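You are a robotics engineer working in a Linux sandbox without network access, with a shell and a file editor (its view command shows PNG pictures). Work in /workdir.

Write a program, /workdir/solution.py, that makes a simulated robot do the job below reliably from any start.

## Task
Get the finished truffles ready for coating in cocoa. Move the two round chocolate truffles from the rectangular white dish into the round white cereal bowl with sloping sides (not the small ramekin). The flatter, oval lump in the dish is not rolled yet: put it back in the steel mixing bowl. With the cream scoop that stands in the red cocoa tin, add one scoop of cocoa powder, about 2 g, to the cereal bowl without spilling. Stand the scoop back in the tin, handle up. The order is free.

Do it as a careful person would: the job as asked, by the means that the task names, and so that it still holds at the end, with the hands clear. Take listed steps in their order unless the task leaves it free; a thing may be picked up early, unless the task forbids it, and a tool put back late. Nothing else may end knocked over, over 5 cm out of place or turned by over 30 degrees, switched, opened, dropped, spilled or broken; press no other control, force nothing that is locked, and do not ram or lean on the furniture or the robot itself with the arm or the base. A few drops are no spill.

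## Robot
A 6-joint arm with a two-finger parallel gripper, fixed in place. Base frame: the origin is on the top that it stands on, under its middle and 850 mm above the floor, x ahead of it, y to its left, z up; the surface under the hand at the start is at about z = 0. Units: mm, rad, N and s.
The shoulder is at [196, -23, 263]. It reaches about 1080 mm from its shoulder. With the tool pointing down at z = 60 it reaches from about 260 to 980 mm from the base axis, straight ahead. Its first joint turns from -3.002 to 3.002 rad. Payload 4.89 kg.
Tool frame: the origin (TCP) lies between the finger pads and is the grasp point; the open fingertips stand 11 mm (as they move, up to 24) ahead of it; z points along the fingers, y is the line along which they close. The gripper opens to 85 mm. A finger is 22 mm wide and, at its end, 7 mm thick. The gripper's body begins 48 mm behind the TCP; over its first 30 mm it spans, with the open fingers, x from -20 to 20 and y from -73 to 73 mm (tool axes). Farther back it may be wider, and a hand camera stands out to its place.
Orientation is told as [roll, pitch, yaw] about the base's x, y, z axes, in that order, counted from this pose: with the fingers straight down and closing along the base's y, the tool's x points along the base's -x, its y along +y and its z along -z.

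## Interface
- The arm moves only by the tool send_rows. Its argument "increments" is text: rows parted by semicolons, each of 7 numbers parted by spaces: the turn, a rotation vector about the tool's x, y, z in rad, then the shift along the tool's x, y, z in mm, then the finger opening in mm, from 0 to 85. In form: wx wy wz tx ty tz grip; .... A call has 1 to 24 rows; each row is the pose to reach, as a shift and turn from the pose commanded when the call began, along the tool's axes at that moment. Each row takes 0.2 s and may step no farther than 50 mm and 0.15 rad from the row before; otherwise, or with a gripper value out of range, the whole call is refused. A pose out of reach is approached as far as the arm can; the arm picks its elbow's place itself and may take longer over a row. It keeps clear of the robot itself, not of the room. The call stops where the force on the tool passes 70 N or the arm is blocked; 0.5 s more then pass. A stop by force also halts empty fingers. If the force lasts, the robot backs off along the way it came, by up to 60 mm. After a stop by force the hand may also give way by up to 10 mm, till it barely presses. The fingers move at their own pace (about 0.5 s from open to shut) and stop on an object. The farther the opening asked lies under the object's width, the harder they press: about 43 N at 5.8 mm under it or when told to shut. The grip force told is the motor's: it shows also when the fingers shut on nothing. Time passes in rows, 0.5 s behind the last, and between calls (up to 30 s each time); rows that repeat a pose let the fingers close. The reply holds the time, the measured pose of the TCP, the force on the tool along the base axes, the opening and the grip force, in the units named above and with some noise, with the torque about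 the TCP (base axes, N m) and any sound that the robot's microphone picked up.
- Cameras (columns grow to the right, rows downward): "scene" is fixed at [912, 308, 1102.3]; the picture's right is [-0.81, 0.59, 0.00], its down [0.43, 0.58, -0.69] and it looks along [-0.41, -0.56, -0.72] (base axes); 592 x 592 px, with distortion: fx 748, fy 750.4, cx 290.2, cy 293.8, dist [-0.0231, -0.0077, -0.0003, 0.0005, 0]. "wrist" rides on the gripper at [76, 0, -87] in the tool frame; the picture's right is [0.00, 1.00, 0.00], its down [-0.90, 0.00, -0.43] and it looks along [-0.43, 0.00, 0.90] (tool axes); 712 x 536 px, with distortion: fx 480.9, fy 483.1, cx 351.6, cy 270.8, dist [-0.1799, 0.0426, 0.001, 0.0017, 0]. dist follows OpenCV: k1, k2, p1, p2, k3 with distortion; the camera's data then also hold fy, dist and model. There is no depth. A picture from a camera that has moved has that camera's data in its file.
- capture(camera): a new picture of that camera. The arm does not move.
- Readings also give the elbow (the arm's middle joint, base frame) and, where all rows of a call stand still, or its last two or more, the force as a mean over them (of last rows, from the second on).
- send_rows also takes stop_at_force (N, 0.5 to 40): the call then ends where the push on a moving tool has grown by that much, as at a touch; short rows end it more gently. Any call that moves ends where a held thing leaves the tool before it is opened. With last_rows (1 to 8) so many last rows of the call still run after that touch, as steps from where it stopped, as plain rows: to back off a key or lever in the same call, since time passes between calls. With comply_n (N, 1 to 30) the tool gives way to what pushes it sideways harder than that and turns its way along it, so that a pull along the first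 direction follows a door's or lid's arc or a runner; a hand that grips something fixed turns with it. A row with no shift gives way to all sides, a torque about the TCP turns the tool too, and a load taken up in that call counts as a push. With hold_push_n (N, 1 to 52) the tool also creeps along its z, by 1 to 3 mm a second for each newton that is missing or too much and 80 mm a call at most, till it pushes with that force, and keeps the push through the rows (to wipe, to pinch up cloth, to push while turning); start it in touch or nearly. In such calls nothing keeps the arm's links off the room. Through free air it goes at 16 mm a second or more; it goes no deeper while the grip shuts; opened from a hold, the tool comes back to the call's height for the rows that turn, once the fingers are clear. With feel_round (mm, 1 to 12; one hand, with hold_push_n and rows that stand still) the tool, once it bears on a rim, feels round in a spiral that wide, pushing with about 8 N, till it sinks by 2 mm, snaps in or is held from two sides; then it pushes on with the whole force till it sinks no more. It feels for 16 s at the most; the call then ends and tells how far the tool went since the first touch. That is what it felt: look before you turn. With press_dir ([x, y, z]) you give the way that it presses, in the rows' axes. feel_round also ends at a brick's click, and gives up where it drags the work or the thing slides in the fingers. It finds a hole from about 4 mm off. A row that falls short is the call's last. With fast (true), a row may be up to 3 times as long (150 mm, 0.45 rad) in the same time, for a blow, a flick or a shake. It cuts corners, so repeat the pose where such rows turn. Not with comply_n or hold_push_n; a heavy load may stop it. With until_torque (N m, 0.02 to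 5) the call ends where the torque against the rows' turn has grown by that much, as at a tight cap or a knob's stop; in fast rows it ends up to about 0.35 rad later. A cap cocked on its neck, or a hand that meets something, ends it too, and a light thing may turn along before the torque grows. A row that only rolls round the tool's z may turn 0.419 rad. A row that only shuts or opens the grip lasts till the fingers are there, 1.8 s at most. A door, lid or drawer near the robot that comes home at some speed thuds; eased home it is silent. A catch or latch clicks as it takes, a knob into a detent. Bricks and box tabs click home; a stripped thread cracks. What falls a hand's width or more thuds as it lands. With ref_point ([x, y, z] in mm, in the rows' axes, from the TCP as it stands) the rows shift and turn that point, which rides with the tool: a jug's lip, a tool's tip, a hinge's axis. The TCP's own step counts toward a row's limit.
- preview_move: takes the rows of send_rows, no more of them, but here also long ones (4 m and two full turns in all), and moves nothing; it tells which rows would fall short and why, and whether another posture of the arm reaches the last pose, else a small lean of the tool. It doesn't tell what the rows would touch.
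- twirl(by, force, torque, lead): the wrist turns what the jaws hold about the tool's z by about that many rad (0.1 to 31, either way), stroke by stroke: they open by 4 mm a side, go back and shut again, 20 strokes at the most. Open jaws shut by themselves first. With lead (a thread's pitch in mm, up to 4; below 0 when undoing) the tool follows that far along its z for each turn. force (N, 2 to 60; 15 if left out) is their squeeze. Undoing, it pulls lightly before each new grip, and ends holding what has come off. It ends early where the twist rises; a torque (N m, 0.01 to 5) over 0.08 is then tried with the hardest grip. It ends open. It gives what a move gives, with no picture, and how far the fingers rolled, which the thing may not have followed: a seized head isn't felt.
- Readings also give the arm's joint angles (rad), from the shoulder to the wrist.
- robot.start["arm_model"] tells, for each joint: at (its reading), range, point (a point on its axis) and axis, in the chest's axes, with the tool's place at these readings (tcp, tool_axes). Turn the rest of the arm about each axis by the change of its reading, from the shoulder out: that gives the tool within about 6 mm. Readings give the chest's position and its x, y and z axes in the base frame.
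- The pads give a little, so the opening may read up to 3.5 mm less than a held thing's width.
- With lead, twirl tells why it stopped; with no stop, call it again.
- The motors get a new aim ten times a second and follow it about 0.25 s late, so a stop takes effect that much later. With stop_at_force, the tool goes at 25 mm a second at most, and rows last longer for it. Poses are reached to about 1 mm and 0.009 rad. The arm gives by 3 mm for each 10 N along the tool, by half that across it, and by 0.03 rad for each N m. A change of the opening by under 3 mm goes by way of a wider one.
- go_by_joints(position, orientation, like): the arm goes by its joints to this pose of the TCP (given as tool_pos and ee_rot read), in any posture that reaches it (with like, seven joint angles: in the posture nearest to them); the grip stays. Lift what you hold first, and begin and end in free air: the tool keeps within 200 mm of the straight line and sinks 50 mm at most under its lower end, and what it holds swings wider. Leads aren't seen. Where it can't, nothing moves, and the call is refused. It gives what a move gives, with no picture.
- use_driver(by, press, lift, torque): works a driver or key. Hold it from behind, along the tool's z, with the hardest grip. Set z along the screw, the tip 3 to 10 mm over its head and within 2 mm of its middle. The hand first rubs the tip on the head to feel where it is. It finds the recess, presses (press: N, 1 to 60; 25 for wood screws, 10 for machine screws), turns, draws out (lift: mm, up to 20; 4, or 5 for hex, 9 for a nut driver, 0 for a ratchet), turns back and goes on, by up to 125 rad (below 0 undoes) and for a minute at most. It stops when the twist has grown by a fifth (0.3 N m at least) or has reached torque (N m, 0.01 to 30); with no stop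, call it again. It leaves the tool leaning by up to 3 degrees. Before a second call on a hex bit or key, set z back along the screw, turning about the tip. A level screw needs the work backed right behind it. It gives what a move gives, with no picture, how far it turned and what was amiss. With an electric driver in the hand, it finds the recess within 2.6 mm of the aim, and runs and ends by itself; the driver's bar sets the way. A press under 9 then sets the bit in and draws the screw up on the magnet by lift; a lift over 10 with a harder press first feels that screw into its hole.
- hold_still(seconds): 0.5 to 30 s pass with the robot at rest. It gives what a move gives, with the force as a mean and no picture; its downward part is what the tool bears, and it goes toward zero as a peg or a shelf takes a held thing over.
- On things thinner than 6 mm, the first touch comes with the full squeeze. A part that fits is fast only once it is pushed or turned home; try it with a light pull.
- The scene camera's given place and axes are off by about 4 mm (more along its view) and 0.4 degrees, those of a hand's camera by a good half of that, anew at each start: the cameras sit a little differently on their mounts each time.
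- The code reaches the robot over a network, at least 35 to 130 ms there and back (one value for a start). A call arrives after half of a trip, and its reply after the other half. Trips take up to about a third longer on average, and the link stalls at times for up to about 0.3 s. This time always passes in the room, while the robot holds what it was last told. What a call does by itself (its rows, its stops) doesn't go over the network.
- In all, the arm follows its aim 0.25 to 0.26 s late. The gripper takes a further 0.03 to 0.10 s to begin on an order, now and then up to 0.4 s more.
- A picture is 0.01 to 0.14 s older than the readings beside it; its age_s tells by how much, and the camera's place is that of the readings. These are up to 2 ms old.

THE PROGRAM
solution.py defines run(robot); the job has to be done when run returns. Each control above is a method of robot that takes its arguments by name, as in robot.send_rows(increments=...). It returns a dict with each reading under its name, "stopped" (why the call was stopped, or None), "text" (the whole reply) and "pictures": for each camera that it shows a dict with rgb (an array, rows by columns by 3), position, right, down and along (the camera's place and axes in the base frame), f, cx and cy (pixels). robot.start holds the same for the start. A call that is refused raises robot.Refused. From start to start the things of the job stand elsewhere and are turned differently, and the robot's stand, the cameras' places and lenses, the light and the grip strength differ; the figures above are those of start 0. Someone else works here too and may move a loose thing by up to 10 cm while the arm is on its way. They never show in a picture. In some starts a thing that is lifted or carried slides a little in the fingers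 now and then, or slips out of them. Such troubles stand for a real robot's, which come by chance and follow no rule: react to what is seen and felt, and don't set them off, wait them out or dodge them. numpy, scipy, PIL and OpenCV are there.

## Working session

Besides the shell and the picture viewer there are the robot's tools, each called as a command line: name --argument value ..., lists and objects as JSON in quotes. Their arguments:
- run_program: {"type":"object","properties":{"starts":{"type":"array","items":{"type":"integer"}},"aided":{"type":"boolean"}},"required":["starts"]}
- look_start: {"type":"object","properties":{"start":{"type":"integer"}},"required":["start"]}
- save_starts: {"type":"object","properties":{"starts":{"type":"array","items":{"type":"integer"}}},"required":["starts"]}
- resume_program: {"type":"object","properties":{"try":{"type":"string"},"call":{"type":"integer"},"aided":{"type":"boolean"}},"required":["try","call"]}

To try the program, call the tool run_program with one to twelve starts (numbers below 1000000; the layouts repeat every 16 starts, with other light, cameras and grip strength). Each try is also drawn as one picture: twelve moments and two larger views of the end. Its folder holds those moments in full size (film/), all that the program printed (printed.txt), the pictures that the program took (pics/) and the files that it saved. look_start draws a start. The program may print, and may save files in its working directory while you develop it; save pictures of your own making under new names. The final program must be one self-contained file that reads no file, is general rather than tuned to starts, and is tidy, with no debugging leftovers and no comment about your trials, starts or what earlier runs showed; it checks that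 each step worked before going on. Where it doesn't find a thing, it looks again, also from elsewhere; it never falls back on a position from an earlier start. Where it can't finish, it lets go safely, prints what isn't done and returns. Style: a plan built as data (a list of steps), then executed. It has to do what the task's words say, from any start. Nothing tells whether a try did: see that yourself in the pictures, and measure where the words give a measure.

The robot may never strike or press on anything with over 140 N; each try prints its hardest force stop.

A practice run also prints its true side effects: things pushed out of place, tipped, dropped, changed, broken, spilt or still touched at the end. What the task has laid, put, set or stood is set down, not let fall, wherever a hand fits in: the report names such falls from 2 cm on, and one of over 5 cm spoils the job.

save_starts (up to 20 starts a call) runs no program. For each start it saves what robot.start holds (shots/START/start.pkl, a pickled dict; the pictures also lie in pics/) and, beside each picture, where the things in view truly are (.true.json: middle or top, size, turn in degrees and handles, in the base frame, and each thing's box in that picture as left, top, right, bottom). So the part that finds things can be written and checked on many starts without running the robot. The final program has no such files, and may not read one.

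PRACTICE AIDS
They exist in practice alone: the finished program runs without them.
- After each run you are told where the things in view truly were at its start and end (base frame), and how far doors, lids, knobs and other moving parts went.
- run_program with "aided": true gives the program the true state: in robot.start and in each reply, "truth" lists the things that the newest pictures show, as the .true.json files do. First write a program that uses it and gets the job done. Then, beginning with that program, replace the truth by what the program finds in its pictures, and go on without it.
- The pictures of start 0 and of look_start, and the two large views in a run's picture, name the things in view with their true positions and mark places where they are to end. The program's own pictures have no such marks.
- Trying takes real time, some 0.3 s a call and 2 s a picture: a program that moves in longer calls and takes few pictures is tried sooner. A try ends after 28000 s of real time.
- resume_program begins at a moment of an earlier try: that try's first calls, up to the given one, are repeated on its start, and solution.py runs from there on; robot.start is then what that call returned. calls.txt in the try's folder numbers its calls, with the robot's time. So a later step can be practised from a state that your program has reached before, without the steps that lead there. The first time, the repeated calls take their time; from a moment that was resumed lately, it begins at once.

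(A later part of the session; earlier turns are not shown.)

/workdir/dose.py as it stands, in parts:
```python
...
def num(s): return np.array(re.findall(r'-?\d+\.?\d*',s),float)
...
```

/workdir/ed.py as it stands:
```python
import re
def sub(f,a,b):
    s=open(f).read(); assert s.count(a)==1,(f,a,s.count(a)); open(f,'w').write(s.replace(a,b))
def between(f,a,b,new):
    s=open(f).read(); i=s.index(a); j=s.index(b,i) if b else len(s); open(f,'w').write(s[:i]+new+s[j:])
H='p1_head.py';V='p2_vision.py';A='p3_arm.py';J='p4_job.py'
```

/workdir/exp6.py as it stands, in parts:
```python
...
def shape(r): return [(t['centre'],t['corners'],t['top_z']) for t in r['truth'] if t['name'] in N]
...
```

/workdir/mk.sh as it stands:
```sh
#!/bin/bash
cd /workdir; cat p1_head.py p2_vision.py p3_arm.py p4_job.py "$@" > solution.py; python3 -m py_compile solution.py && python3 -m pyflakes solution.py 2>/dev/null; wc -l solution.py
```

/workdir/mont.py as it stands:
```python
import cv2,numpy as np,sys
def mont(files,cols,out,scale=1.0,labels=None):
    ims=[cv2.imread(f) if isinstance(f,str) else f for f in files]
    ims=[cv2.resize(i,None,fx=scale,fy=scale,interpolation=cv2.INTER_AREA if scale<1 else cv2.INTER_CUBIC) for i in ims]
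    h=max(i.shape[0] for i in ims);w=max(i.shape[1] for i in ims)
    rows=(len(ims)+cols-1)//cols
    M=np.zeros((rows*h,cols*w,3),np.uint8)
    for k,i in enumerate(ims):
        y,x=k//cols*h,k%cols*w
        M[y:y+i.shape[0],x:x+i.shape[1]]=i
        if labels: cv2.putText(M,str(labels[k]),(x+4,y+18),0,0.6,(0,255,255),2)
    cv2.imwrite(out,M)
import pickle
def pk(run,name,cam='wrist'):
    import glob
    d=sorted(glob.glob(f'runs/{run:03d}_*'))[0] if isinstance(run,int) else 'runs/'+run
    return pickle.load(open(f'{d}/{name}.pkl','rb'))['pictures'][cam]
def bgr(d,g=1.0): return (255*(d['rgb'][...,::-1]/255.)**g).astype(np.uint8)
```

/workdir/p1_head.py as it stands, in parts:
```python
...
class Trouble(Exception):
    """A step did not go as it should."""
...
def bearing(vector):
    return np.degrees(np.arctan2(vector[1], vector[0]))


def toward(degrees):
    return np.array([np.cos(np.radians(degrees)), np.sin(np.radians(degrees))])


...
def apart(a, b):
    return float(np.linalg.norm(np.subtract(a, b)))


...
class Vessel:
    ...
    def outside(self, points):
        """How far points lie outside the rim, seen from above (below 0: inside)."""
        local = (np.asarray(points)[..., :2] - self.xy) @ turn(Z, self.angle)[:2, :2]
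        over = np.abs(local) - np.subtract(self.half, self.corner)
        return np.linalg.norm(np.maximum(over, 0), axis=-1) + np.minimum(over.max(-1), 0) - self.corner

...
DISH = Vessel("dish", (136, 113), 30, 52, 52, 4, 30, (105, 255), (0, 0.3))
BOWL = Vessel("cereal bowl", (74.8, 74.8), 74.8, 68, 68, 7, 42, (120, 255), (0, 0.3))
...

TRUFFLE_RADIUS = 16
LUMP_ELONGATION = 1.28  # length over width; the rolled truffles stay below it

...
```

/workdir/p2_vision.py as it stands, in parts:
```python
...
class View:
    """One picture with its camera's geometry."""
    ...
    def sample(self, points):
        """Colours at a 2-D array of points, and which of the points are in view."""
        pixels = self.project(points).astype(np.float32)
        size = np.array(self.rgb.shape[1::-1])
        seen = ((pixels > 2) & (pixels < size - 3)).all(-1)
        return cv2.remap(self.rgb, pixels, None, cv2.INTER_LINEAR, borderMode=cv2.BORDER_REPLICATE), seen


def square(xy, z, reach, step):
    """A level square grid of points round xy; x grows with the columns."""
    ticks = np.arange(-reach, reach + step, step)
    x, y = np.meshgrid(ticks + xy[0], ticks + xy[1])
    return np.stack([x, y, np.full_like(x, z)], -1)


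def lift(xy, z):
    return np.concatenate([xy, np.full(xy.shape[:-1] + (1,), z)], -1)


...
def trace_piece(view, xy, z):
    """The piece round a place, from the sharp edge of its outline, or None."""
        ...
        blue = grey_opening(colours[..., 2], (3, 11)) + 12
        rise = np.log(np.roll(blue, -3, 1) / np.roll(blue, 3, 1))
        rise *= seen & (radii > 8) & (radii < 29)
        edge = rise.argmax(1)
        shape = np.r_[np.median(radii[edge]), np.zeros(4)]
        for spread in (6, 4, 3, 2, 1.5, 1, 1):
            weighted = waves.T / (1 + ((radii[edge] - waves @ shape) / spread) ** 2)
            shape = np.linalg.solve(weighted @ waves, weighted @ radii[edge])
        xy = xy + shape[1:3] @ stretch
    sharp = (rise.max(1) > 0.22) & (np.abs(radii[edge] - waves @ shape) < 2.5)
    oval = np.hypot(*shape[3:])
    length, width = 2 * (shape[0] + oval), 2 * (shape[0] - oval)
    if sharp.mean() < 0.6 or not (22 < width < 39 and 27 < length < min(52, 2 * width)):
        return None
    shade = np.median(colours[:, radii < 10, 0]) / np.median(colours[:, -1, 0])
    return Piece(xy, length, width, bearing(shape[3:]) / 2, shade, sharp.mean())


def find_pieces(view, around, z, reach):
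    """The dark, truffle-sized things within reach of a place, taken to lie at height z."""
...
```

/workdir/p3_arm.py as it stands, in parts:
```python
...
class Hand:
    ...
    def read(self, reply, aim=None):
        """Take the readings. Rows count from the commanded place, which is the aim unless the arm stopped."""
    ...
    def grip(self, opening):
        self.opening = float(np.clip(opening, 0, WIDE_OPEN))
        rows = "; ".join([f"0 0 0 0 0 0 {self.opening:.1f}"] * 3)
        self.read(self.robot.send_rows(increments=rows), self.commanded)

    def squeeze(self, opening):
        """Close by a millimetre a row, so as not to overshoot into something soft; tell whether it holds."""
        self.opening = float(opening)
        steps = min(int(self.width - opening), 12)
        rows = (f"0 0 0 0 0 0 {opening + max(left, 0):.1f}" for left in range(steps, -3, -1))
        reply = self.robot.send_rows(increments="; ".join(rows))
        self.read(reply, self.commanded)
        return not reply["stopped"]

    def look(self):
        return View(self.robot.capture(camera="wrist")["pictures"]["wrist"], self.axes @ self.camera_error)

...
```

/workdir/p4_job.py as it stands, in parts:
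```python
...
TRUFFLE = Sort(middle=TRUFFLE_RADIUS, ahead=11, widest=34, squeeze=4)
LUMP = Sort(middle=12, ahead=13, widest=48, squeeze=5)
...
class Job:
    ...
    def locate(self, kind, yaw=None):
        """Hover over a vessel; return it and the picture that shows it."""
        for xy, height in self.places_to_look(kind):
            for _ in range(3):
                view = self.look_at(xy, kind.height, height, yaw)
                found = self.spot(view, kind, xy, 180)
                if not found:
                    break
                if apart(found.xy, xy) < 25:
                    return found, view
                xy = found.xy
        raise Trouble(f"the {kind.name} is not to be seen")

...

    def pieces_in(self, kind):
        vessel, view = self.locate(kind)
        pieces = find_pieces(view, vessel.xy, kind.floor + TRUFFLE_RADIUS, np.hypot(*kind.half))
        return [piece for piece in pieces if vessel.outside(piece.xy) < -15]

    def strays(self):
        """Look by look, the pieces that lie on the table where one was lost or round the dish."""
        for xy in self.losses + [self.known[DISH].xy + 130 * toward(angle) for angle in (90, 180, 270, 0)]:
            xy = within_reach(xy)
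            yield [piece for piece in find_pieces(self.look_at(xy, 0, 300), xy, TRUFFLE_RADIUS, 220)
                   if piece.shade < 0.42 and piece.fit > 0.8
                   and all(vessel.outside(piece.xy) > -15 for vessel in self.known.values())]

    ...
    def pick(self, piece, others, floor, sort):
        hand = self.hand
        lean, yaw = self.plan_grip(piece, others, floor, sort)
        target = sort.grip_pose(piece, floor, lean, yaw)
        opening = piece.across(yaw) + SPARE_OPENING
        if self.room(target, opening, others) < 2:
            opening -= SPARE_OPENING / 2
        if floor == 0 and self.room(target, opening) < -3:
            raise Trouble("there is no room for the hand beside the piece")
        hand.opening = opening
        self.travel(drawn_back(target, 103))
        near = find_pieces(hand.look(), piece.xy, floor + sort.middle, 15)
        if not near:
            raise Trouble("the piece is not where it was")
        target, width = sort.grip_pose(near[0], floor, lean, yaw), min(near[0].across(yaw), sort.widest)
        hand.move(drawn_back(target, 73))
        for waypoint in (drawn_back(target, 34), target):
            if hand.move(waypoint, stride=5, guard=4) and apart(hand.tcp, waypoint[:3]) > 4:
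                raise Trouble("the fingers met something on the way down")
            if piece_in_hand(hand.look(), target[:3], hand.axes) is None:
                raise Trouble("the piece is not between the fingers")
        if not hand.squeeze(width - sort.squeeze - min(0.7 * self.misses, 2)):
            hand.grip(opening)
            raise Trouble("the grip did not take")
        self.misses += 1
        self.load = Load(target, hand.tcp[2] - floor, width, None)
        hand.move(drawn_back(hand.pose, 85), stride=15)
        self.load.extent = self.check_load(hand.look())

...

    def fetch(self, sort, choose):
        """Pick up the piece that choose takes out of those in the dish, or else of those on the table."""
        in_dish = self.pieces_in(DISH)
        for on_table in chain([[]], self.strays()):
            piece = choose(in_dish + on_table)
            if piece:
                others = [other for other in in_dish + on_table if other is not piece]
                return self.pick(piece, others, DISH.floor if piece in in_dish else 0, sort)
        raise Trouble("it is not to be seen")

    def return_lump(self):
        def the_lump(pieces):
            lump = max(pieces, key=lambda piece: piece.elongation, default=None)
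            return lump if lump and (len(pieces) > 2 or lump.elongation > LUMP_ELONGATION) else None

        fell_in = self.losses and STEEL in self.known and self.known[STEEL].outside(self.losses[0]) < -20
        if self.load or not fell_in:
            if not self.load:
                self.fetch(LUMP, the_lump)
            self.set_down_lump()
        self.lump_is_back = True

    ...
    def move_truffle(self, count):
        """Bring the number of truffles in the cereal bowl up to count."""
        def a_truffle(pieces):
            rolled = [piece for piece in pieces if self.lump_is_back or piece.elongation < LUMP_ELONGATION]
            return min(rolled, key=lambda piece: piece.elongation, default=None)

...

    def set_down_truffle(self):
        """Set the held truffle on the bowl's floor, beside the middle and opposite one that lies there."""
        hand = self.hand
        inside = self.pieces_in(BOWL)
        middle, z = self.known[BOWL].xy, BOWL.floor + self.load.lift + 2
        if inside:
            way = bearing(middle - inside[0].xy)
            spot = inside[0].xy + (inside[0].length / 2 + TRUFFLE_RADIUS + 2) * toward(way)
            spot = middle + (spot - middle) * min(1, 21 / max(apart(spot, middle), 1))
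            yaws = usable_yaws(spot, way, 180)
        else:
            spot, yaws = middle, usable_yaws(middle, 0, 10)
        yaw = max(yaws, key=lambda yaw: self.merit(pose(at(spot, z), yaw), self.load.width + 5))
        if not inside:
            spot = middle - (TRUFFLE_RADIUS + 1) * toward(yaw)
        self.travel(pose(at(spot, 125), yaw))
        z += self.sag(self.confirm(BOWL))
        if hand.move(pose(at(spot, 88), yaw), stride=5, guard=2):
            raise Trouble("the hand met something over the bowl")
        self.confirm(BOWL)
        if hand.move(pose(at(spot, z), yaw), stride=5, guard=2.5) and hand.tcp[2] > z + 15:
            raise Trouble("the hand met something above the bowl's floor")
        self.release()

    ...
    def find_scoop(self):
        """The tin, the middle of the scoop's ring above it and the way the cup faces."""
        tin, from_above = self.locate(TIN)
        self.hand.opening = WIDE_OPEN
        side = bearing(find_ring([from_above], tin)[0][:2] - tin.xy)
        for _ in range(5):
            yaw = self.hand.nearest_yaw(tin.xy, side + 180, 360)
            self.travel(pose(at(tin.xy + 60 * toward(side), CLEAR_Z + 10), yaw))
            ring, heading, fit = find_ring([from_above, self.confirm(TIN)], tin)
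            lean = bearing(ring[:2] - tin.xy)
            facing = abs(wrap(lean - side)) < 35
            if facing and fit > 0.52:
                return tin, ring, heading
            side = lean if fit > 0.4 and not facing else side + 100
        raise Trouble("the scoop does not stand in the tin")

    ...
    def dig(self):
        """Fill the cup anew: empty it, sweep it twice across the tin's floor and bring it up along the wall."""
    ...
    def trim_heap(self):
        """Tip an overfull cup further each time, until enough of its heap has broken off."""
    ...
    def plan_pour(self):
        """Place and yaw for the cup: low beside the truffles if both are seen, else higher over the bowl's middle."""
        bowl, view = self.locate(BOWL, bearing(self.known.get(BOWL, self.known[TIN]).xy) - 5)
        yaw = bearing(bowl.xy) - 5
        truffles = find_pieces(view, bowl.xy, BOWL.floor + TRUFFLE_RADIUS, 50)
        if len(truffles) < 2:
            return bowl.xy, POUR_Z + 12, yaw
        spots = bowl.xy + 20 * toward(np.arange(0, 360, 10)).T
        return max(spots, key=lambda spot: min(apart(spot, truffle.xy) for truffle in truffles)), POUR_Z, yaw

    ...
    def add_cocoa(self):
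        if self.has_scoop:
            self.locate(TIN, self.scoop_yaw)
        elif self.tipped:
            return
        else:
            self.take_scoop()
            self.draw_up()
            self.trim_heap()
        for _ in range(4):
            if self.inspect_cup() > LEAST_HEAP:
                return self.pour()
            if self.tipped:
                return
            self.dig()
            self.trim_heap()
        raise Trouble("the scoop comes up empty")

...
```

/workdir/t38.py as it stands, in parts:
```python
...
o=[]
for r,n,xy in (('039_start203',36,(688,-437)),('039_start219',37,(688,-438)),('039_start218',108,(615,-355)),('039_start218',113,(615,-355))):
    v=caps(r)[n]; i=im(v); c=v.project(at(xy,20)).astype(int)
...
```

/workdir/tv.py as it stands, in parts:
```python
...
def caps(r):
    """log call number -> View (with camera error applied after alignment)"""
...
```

```bash
cd /workdir && python3 - <<'EOF'
import glob,json,numpy as np
for run in ('023','041'):
    A=[]
    for f in sorted(glob.glob(f'runs/{run}_*/g.json')): A+=[dict(a,f=f[5:17]) for a in json.load(open(f))]
    A=[a for a in A if 'after' in a]
    for m in range(4):
        B=[a for a in A if a['mode']==m]
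        g=np.array([(a['g2']+a['gf'])/2 for a in B]); d=np.array([a['after']-a['w2'] for a in B])
        print(run,m,'g',np.percentile(g,[0,5,10,25,50,75]).round(2),'after-w2',np.percentile(d,[0,5,10,25,50,75]).round(1),'fresh',[(round(a['after']-a['cmd'],1),round(a['w2']-a['cmd'],1),a['g2']) for a in B if a['k']==0])
print([(a['f'],a['k'],round(a['w'],1),round(a['after'],1)) for a in A if a['after']-a['cmd']<-2])
print([(a['f'],a['mode'],a['k'],round(a['w'],1),round(a['after'],1),a['e'],a['gf'],a['g2']) for a in A if a['e'] is None or a['e'][0]>-6])
EOF
```

```text
023 0 g [0.05 0.06 0.22 0.34 0.65 1.1 ] after-w2 [-3.1 -2.1 -0.8  0.8  2.3  2.7] fresh [(0.1, -2.3, 0.8), (1.8, -0.5, 0.4), (3.1, -0.6, 1.0), (-0.5, -1.3, 1.0), (2.8, 0.8, 0.3), (2.9, 0.6, 0.8)]
023 1 g [0.05 0.1  0.16 0.4  0.65 0.85] after-w2 [-3.8 -0.4  0.   0.9  1.8  2.5] fresh [(3.8, 0.3, 0.5), (1.7, -0.0, 1.1), (2.0, -0.5, 1.1), (3.3, -0.1, 1.2), (1.1, 0.1, 0.3)]
023 2 g [0.05 0.05 0.05 0.25 0.45 0.7 ] after-w2 [-4.2 -2.4 -1.5 -0.3  1.1  2. ] fresh [(2.0, 0.9, 0.3), (2.5, 0.5, 0.6), (-0.4, 0.3, 0.1), (0.9, 0.4, 0.7), (2.0, 0.5, 0.3), (2.0, 0.9, 0.5)]
023 3 g [0.05 0.05 0.06 0.3  0.5  0.94] after-w2 [-3.7 -2.6 -1.3  0.5  1.6  2.4] fresh [(-0.3, -2.6, 0.9), (2.9, 0.3, 0.1), (-1.5, 0.8, 0.1), (2.2, 0.9, 0.2), (2.2, 0.9, 1.3), (1.8, -1.2, 1.2)]
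041 0 g [0.1  0.15 0.25 0.35 0.55 0.8 ] after-w2 [-6.1 -1.3 -0.3  0.5  1.   2.2] fresh [(2.2, 0.5, 1.4), (-0.0, -2.0, 1.4), (3.0, 0.3, 0.3), (1.3, -1.8, 1.0), (3.6, 0.9, 0.6)]
041 1 g [0.   0.1  0.35 0.4  0.55 0.95] after-w2 [-6.9 -0.6 -0.3  0.5  1.5  2.2] fresh [(2.2, 0.3, 1.1), (3.2, 1.0, 0.8), (1.6, 0.1, 0.6), (2.2, -0.1, 0.3), (3.6, 0.1, 1.1), (2.6, 0.2, 0.9)]
041 2 g [0.05 0.1  0.2  0.35 0.55 0.82] after-w2 [-2.1 -0.2  0.1  0.4  1.2  2.1] fresh [(2.4, -0.1, 0.4), (0.8, -0.4, 0.6), (-0.9, -2.9, 1.3), (0.5, -1.6, 1.0), (1.0, -0.1, 0.9)]
041 3 g [0.   0.05 0.1  0.3  0.5  0.79] after-w2 [-2.1 -0.7 -0.2  0.3  1.2  1.9] fresh [(2.5, -0.0, 0.7), (2.2, 0.5, 1.4), (2.5, 0.5, 0.9), (1.6, -0.1, 0.4), (0.1, 0.2, 0.5), (2.5, -0.0, 0.9)]
[('041_start200', 4, 33.9, 23.7), ('041_start201', 5, 31.7, 25.4), ('041_start202', 3, 33.5, 27.4), ('041_start205', 4, 35.0, 24.4)]
[('041_start205', 3, 3, 34.6, 32.6, [-4.0, 61.0], 0.3, 0.5), ('041_start205', 1, 9, 34.8, 30.0, [-1.0, 58.0], 0.0, 0.0), ('041_start207', 3, 7, 34.1, 29.5, [1.0, 59.0], 0.1, 0.0), ('041_start207', 1, 7, 34.6, 29.8, [-1.0, 61.0], 0.1, 0.0), ('041_start208', 3, 0, 33.4, 29.5, [-3.0, 47.0], 0.1, 0.5), ('041_start209', 1, 7, 34.6, 29.5, [-4.0, 59.0], 0.2, 0.0), ('041_start209', 0, 8, 33.0, 29.3, [-5.0, 44.0], 0.2, 0.1)]
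```

```bash
cd /workdir; cat > t39.py <<'EOF'
from tv import *
from dose import num
import re,pickle
from multiprocessing import Pool
def run(d):
    out=[]
    for n,v in caps(d[5:]).items():
        if not hasattr(v,'tcp'): continue
        for x in v.res:
            if x.startswith('find_pieces ('):
                P=[np.array(num(p)) for p in re.findall(r'\((.*?)\)',x)]
                kind='dish' if any('find_vessel dish' in y for y in v.res) else 'bowl' if any('find_vessel cereal' in y for y in v.res) else 'near' if v.tcp[2]<150 else 'other'
                v.rgb=v.rgb.astype(np.uint8); out.append((d[5:],n,kind,v.tcp[2],P,num(v.res[0])[:2],v.__dict__))
    return out
with Pool(8) as p: R=sum(p.map(run,glob.glob('runs/03[789]_*')+glob.glob('runs/022_*')+glob.glob('runs/015_*')),[])
pickle.dump(R,open('v/looks.pkl','wb')); print(len(R))
import collections; print(collections.Counter(r[2] for r in R))
EOF
python3 t39.py; cat > t40.py <<'EOF'
from tv import *
from mont import mont
R=pickle.load(open('v/looks.pkl','rb'))
def V(d):
    v=View.__new__(View); v.__dict__.update(d); v.rgb=v.rgb.astype(np.float32); return v
o=[]
for r in R:
    if (r[0],r[1]) in (('039_start203',36),('039_start219',37)):
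        v=V(r[6]); xy=np.array([688,-437.5])
        for dx in ((0,0),(4,0),(-4,0),(0,4),(0,-4)):
            p=trace_piece(v,xy+dx,20); print(p and (p.xy.round(1),round(p.length,1),round(p.width,1),round(p.fit,2)))
        angles, radii = np.arange(0, 360, 6.0), np.arange(0, 32, 0.4)
        c,_=v.sample(lift(xy+radii[None,:,None]*toward(angles).T[:,None],20))
        blue=grey_opening(c[...,2],(3,11))+12; rise=np.log(np.roll(blue,-3,1)/np.roll(blue,3,1))
        o+= [c[...,::-1].astype(np.uint8),np.repeat(np.clip(rise*250,0,255).astype(np.uint8)[...,None],3,2)]
mont(o,4,'v/a.png',4)
EOF
python3 t40.py
```

```text
661
Counter({'bowl': 270, 'near': 191, 'dish': 189, 'other': 11})
(array([ 689.2, -438.3]), np.float64(33.2), np.float64(31.9), np.float64(0.95))
(array([ 689.1, -438.3]), np.float64(33.2), np.float64(31.9), np.float64(0.95))
(array([ 689.1, -438.4]), np.float64(33.1), np.float64(31.8), np.float64(0.95))
(array([ 689.2, -438.4]), np.float64(33.1), np.float64(31.9), np.float64(0.95))
(array([ 689.1, -438.3]), np.float64(32.9), np.float64(31.9), np.float64(0.95))
(array([ 688.5, -439.9]), np.float64(33.2), np.float64(32.0), np.float64(0.97))
(array([ 688.5, -439.8]), np.float64(33.2), np.float64(32.0), np.float64(0.97))
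(array([ 688.5, -439.8]), np.float64(33.1), np.float64(32.0), np.float64(0.97))
(array([ 688.6, -439.9]), np.float64(33.2), np.float64(31.9), np.float64(0.97))
(array([ 688.5, -439.8]), np.float64(33.0), np.float64(32.0), np.float64(0.97))
```

View /workdir/v/a.png

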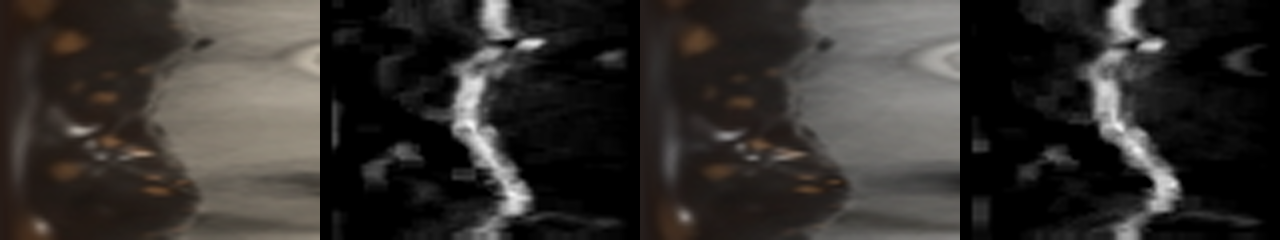

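```bash
cd /workdir && cat > t41.py <<'EOF'
from tv import *
import tv
R=pickle.load(open('v/looks.pkl','rb'))
def V(d):
    v=View.__new__(View); v.__dict__.update(d); v.rgb=v.rgb.astype(np.float32); return v
t0=tv.trace_piece
def t(view,xy,z):
    p=t0(view,xy,z); print('  from',xy.round(1),p and (p.xy.round(1),float(round(p.length,1)),float(round(p.width,1)),float(round(p.fit,2)))); return p
tv.trace_piece=t
for r in R:
    if (r[0],r[1])==('039_start203',36):
        find_pieces(V(r[6]),np.array([688.7,-437.4]),20,15)
EOF
python3 t41.py | head
```

```text
  from [ 691.7 -440.4] (array([ 689.1, -438.4]), 32.9, 31.9, 0.95)
  from [ 685.7 -476.4] None
  from [ 691.7 -476.4] None
  from [ 679.7 -476.4] None
  from [ 697.7 -476.4] None
  from [ 685.7 -470.4] None
  from [ 691.7 -470.4] None
  from [ 673.7 -476.4] None
  from [ 679.7 -470.4] None
  from [ 697.7 -470.4] None
```

```bash
cd /workdir && python3 t41.py | grep -v None; cat > t42.py <<'EOF'
exec(open('t41.py').read().split('t0=tv')[0])
rng=np.random.default_rng(0)
for r in R:
    if (r[0],r[1]) in (('039_start203',36),('039_start219',37)):
        v=V(r[6])
        for k in range(400):
            xy=np.array([689,-438.5])+rng.uniform(-40,40,2); p=trace_piece(v,xy,20)
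            if p and p.fit>0.9 and apart(p.xy,(689,-438))<8 and p.width<30.5: print(xy.round(),p.xy.round(1),round(p.length,1),round(p.width,1),round(p.fit,2))
EOF
python3 t42.py | head -20
```

```text
  from [ 691.7 -440.4] (array([ 689.1, -438.4]), 32.9, 31.9, 0.95)
  from [ 709.7 -446.4] (array([ 689. , -438.2]), 31.6, 30.0, 0.95)
  from [ 703.7 -422.4] (array([ 689.6, -437.5]), 35.6, 25.4, 0.98)
[ 698. -420.] [ 689.4 -438.1] 34.3 28.3 0.93
[ 682. -420.] [ 689.6 -437.4] 35.3 26.6 0.95
[ 689. -419.] [ 689.4 -438.2] 33.6 28.8 0.93
[ 689. -418.] [ 689.5 -438.3] 33.6 28.7 0.93
[ 700. -420.] [ 689.6 -438. ] 34.6 26.6 0.92
[ 700. -424.] [ 689.4 -437.7] 35.1 25.6 0.93
[ 676. -454.] [ 689.4 -438.5] 31.9 28.4 0.97
[ 673. -433.] [ 689.5 -437.3] 34.4 26.6 0.95
[ 677. -420.] [ 689.7 -437. ] 35.8 26.4 0.95
[ 677. -423.] [ 689.2 -437. ] 38.9 24.1 0.92
[ 670. -427.] [ 688.9 -438.4] 35.9 25.6 0.93
[ 675. -429.] [ 688.8 -439.6] 33.1 28.7 0.95
[ 703. -422.] [ 689.2 -438.7] 37.1 23.7 1.0
[ 695. -417.] [ 689.3 -437.8] 37.9 22.7 0.92
[ 676. -425.] [ 689.1 -436.8] 38.7 24.0 0.92
[ 680. -420.] [ 688.9 -439.3] 34.3 27.9 0.97
[ 680. -424.] [ 688.9 -439.7] 33.3 28.6 0.95
[ 676. -425.] [ 688.9 -439.1] 34.6 27.2 0.95
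[ 673. -420.] [ 688.9 -437.9] 36.9 25.4 0.92
```

```bash
cd /workdir && python3 - <<'EOF'
from ed import *
sub(V,'''    for _ in range(3):
        points = lift(xy + radii''','''    for _ in range(5):
        points = lift(xy + radii''')
sub(V,'''        xy = xy + shape[1:3] @ stretch
''','''        xy = xy + shape[1:3] @ stretch
        if np.hypot(*shape[1:3]) < 0.7:
            break
    else:
        return None
''')
sub(V,"not (22 < width < 39 and 27 < length < min(52, 2 * width))","not (18 < width < 39 and 27 < length < min(52, 2.3 * width))")
EOF
cat > t43.py <<'EOF'
exec(open('t41.py').read().split('t0=tv')[0])
from multiprocessing import Pool
def f(r):
    v=V(r[6]); t=time.process_time()
    if r[2]=='near': P=find_pieces(v,r[4][0][:2],20,15)
    elif r[2]=='dish': P=find_pieces(v,np.array(r[5]),20,177)
    elif r[2]=='bowl': P=find_pieces(v,np.array(r[5]),23,105)
    else: return None
    if r[2]!='near': P=[p for p in P if apart(p.xy,r[5])<(60 if r[2]=='bowl' else 130)]
    return [(round(p.xy[0]),round(p.xy[1]),round(float(p.length),1),round(float(p.width),1)) for p in P],time.process_time()-t
with Pool(8) as p: N=p.map(f,R)
print('time',np.percentile([n[1] for n in N if n],[50,100]))
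for r,n in zip(R,N):
    if not n: continue
    n=n[0]; old=[(round(p[0]),round(p[1]),float(p[2]),float(p[3])) for p in r[4] if r[2]=='near' or apart(p[:2],r[5])<(60 if r[2]=='bowl' else 130)]
    diff=len(old)!=len(n) or any(min(np.abs(np.subtract(a,b)).max() for b in n)>2.5 for a in old)
    if diff: print(r[0],r[1],r[2],round(r[3]),old,'->',n)
EOF
python3 t43.py | cut -c1-200
```

```text
time [0.26884854 1.35123877]
039_start218 108 bowl 198 [(608, -340, 35.6, 29.1)] -> [(622, -372, 38.0, 21.5), (608, -339, 35.6, 29.3)]
039_start218 113 bowl 198 [(608, -338, 35.5, 28.3)] -> [(622, -372, 37.8, 21.3), (608, -339, 35.5, 28.9)]
039_start218 128 bowl 199 [(608, -338, 33.7, 28.7)] -> [(622, -373, 37.8, 21.4), (608, -339, 36.2, 28.7)]
039_start218 143 bowl 195 [(608, -338, 32.9, 28.7)] -> [(622, -372, 38.0, 21.4), (608, -339, 35.3, 29.2)]
039_start218 158 bowl 197 [(608, -338, 33.5, 28.6)] -> [(622, -372, 38.2, 21.3), (608, -339, 35.5, 28.9)]
037_start305 64 near 133 [(683, -588, 31.7, 27.3)] -> [(683, -588, 32.4, 30.4)]
037_start302 87 bowl 198 [(539, -314, 37.2, 30.3), (544, -350, 30.8, 27.8)] -> [(538, -314, 37.1, 30.7), (544, -350, 31.3, 30.6)]
037_start308 89 bowl 198 [(636, -258, 32.9, 30.5), (618, -242, 46.7, 37.5)] -> [(637, -258, 32.4, 30.6), (627, -226, 42.3, 29.1)]
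039_start203 36 near 134 [(690, -438, 35.6, 25.5)] -> [(689, -438, 33.0, 32.0)]
039_start203 96 bowl 130 [(661, -224, 31.9, 27.3)] -> [(661, -224, 31.6, 31.2)]
037_start301 57 bowl 198 [(593, -248, 30.6, 28.3)] -> [(591, -247, 35.1, 30.9)]
037_start301 59 bowl 199 [(593, -248, 30.9, 28.9)] -> [(591, -247, 36.0, 31.4)]
038_start211 75 bowl 197 [(670, -222, 41.2, 27.0)] -> [(674, -220, 34.3, 29.0)]
038_start211 91 bowl 128 [(674, -221, 31.4, 29.5)] -> [(673, -220, 35.3, 30.7)]
039_start211 68 bowl 198 [(671, -220, 37.8, 23.9)] -> [(675, -218, 33.6, 29.3)]
039_start201 32 near 129 [(466, -572, 39.7, 25.9)] -> [(471, -572, 39.3, 25.6)]
039_start219 37 near 133 [(689, -439, 35.5, 27.1)] -> [(689, -440, 33.2, 31.9)]
039_start219 60 bowl 197 [(659, -228, 35.7, 22.2)] -> [(660, -229, 38.5, 21.3)]
039_start219 85 bowl 198 [(674, -266, 31.0, 30.7), (653, -236, 47.5, 34.0)] -> [(660, -229, 38.3, 21.4), (673, -266, 31.1, 30.7)]
039_start215 115 bowl 197 [(582, -296, 34.0, 27.7), (602, -327, 42.5, 31.9)] -> [(597, -331, 38.8, 20.4), (582, -297, 36.2, 27.5)]
037_start307 65 bowl 197 [(681, -212, 41.1, 29.3)] -> [(678, -214, 35.1, 31.8)]
037_start307 67 bowl 197 [(675, -214, 42.4, 26.9)] -> [(678, -214, 35.1, 30.9)]
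037_start307 92 bowl 197 [(694, -247, 34.5, 29.8), (686, -215, 48.0, 32.8)] -> [(693, -247, 34.5, 30.0), (687, -213, 50.1, 34.1), (662, -225, 33.9, 20.5)]
039_start207 60 bowl 197 [(640, -309, 31.7, 30.8)] -> [(639, -309, 35.7, 29.9)]
022_start213 80 bowl 197 [(552, -177, 31.1, 28.9)] -> [(551, -178, 33.9, 31.2)]
022_start213 82 bowl 197 [(552, -177, 32.9, 26.1)] -> [(551, -178, 34.8, 30.6)]
022_start214 27 near 132 [(629, -576, 27.6, 24.9)] -> [(632, -584, 45.2, 21.4)]
022_start214 78 bowl 198 [(657, -275, 36.5, 23.9)] -> [(658, -277, 36.2, 27.3)]
022_start201 32 near 128 [(466, -580, 38.1, 22.6)] -> [(471, -583, 38.0, 23.4)]
022_start206 63 near 133 [(684, -539, 31.1, 27.7)] -> [(684, -539, 31.7, 30.8)]
015_start105 76 bowl 197 [(639, -280, 34.0, 29.8), (627, -248, 34.8, 28.5)] -> [(639, -280, 33.8, 29.6), (628, -250, 39.3, 28.2)]
015_start110 59 near 133 [(684, -539, 32.2, 27.0)] -> [(684, -539, 32.0, 31.1)]
015_start101 57 near 134 [(688, -440, 32.2, 28.1)] -> [(688, -440, 32.9, 31.5)]
```

```bash
cd /workdir && cat > t44.py <<'EOF'
exec(open('t41.py').read().split('t0=tv')[0])
from mont import mont
o=[]
for r in R:
    if (r[0],r[1]) in (('037_start307',92),('037_start308',89),('015_start105',76)):
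        v=V(r[6]); xy=np.array(r[5]); g=square(xy,23,70,0.4); i=np.ascontiguousarray(v.sample(g)[0][...,::-1].astype(np.uint8))
        for p in find_pieces(v,xy,23,105):
            print(r[0],p.xy.round(),round(p.length),round(p.width),round(p.fit,2),round(p.shade,2))
            cv2.ellipse(i,(tuple((p.xy-xy+70)/0.4),(p.length/0.4,p.width/0.4),p.angle),(0,255,0),1)
        o.append(i)
mont(o,3,'v/a.png',1)
EOF
python3 t44.py; cat > t45.py <<'EOF'
exec(open('t41.py').read().split('t0=tv')[0])
from multiprocessing import Pool
def f(r):
    v=V(r[6])
    if r[2]=='dish': return [(r[2],p.fit,p.shade) for p in find_pieces(v,np.array(r[5]),20,177) if apart(p.xy,r[5])<130]
    if r[2]=='bowl': return [(r[2],p.fit,p.shade) for p in find_pieces(v,np.array(r[5]),23,105) if apart(p.xy,r[5])<60]
    return []
with Pool(8) as p: N=sum(p.map(f,R),[])
for k in ('dish','bowl'):
    a=np.array([n[1:] for n in N if n[0]==k]); print(k,len(a),np.sort(a[:,0])[:14].round(2),np.sort(a[:,1])[-10:].round(2))
EOF
python3 t45.py
```

```text
037_start308 [ 637. -258.] 32 31 0.88 0.3
037_start308 [ 627. -226.] 42 29 0.7 0.33
037_start307 [ 693. -247.] 34 30 0.97 0.22
037_start307 [ 687. -213.] 50 34 0.65 0.41
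037_start307 [ 662. -225.] 34 21 0.62 0.5
015_start105 [ 639. -280.] 34 30 0.93 0.27
015_start105 [ 628. -250.] 39 28 0.75 0.29
dish 378 [0.92 0.93 0.95 0.95 0.97 0.97 0.97 0.97 0.97 0.97 0.97 0.97 0.97 0.97] [0.46 0.46 0.46 0.46 0.46 0.46 0.46 0.46 0.46 0.47]
bowl 359 [0.62 0.62 0.65 0.65 0.65 0.68 0.68 0.7  0.72 0.73 0.73 0.75 0.75 0.78] [0.37 0.38 0.39 0.4  0.4  0.41 0.41 0.41 0.41 0.5 ]
```

View /workdir/v/a.png

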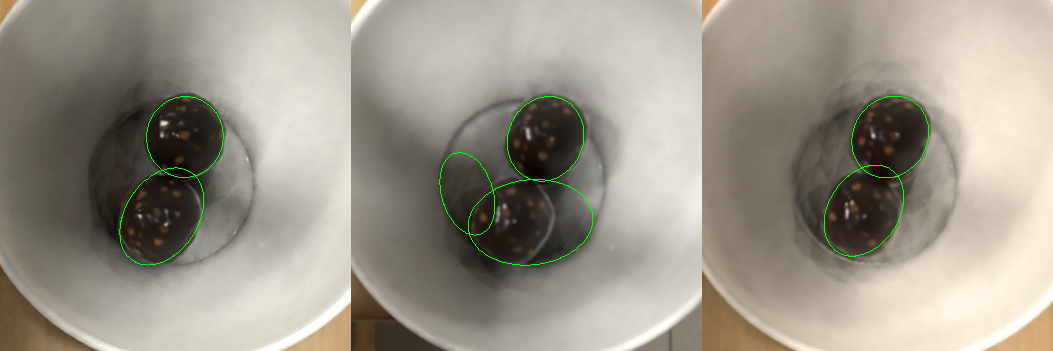

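```bash
cd /workdir && python3 - <<'EOF'
from ed import *
between(J,"    def pieces_in(self, kind):","    def strays(self):",'''    def pieces_in(self, kind, yaw=None):
        vessel, view = self.locate(kind, yaw)
        pieces = find_pieces(view, vessel.xy, kind.floor + TRUFFLE_RADIUS, np.hypot(*kind.half))
        return [piece for piece in pieces if vessel.outside(piece.xy) < -15]

    def bowl_holds(self, count):
        """Whether so many truffles show in the cereal bowl; shadows may hide one, so look from three sides."""
        if len(self.pieces_in(BOWL)) >= count:
            return True
        return any(len(self.pieces_in(BOWL, bearing(self.known[BOWL].xy) + side)) >= count for side in (20, -110))

''')
sub(J,'''    def fetch(self, sort, choose):
        """Pick up the piece that choose takes out of those in the dish, or else of those on the table."""
        in_dish = self.pieces_in(DISH)
''','''    def fetch(self, sort, choose, in_dish):
        """Pick up the piece that choose takes out of those in the dish, or else of those on the table."""
''')
sub(J,"self.fetch(LUMP, the_lump)","self.fetch(LUMP, the_lump, self.pieces_in(DISH))")
between(J,"        def a_truffle(pieces):","    def set_down_truffle",'''        def rolled(pieces):
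            return [piece for piece in pieces if self.lump_is_back or piece.elongation < LUMP_ELONGATION]

        def the_roundest(pieces):
            return min(rolled(pieces), key=lambda piece: piece.elongation, default=None)

        if not self.load:
            in_dish = self.pieces_in(DISH)
            if len(rolled(in_dish)) + count <= TRUFFLES and self.bowl_holds(count):
                return
            self.fetch(TRUFFLE, the_roundest, in_dish)
        self.set_down_truffle()
        if not self.bowl_holds(count):
            raise Trouble("too few truffles show in the cereal bowl")

''')
sub(H,"TRUFFLE_RADIUS = 16\n","TRUFFLES = 2\nTRUFFLE_RADIUS = 16\n")
sub(J,"if len(truffles) < 2:","if len(truffles) < TRUFFLES:")
sub(J,"(len(pieces) > 2 or","(len(pieces) > TRUFFLES or")
sub(J,'''        if not hand.squeeze(width - sort.squeeze - min(0.7 * self.misses, 2)):
            hand.grip(opening)
            raise Trouble("the grip did not take")
''','''        hand.grip(width - sort.squeeze - min(0.7 * self.misses, 2))
''')
between(A,"    def squeeze(self, opening):","    def look(self):","")
sub(J,'''            self.dig()
            self.trim_heap()
''','''            self.dig()
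''')
EOF
for d in runs/035_* runs/036_*; do echo -n "${d:5}: "; grep -h heap_on_cup $d/log.txt | awk '{printf "%d ",$2}'; echo; done; cat sc.py
```

```text
035_start208: 198 205 227 95 91 
035_start209: 151 154 142 146 151 136 120 118 
035_start210: 125 143 148 160 165 162 177 180 
035_start211: 138 151 152 173 173 196 55 51 
035_start212: 119 134 139 157 147 90 93 
035_start213: 184 132 140 128 152 102 106 
035_start214: 171 140 85 90 
035_start215: 210 169 68 59 
035_start216: 171 74 78 
035_start217: 172 196 184 196 193 114 114 
035_start218: 216 176 192 199 209 210 189 185 
035_start219: 187 133 99 103 
036_start208: 140 138 121 27 20 
036_start209: 127 144 153 132 121 121 
036_start210: 158 181 147 138 169 144 164 
036_start211: 127 125 126 145 159 141 168 162 
036_start212: 166 169 182 182 156 152 133 140 
036_start213: 164 134 147 180 181 140 141 
036_start214: 150 146 128 142 153 127 127 
036_start215: 136 176 180 133 137 
036_start216: 151 150 162 103 106 
036_start217: 191 189 177 157 167 173 187 186 
036_start218: 152 175 160 138 97 98 
036_start219: 138 133 156 128 171 159 155 
from tv import *
from mont import mont
o=[];lab=[]
for d in sorted(glob.glob(f'runs/{sys.argv[1]}_start*')):
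    if not os.path.exists(d+'/d.json'): continue
    H=json.load(open(d+'/d.json'))
    for k in range(len(H)):
        if not os.path.exists(f'{d}/scale{k}.pkl'): continue
        p,xy=pickle.load(open(f'{d}/scale{k}.pkl','rb')); v=View(p)
        g=square(xy+[-110,515],18,110,0.8)
        o.append(np.ascontiguousarray(np.rot90((255*(v.sample(g)[0]/255)**0.7)[::-1,:,::-1].astype(np.uint8),1))); lab.append(f'{d[14:]} {k} h{H[k]:.0f}')
mont(o,int(sys.argv[2]),'v/a.png',float(sys.argv[3]),lab)
```

```bash
cd /workdir; ./mk.sh dev.py; awk 'length>120{print FILENAME": "FNR}' p?_*.py
```

```text
1178 solution.py
```

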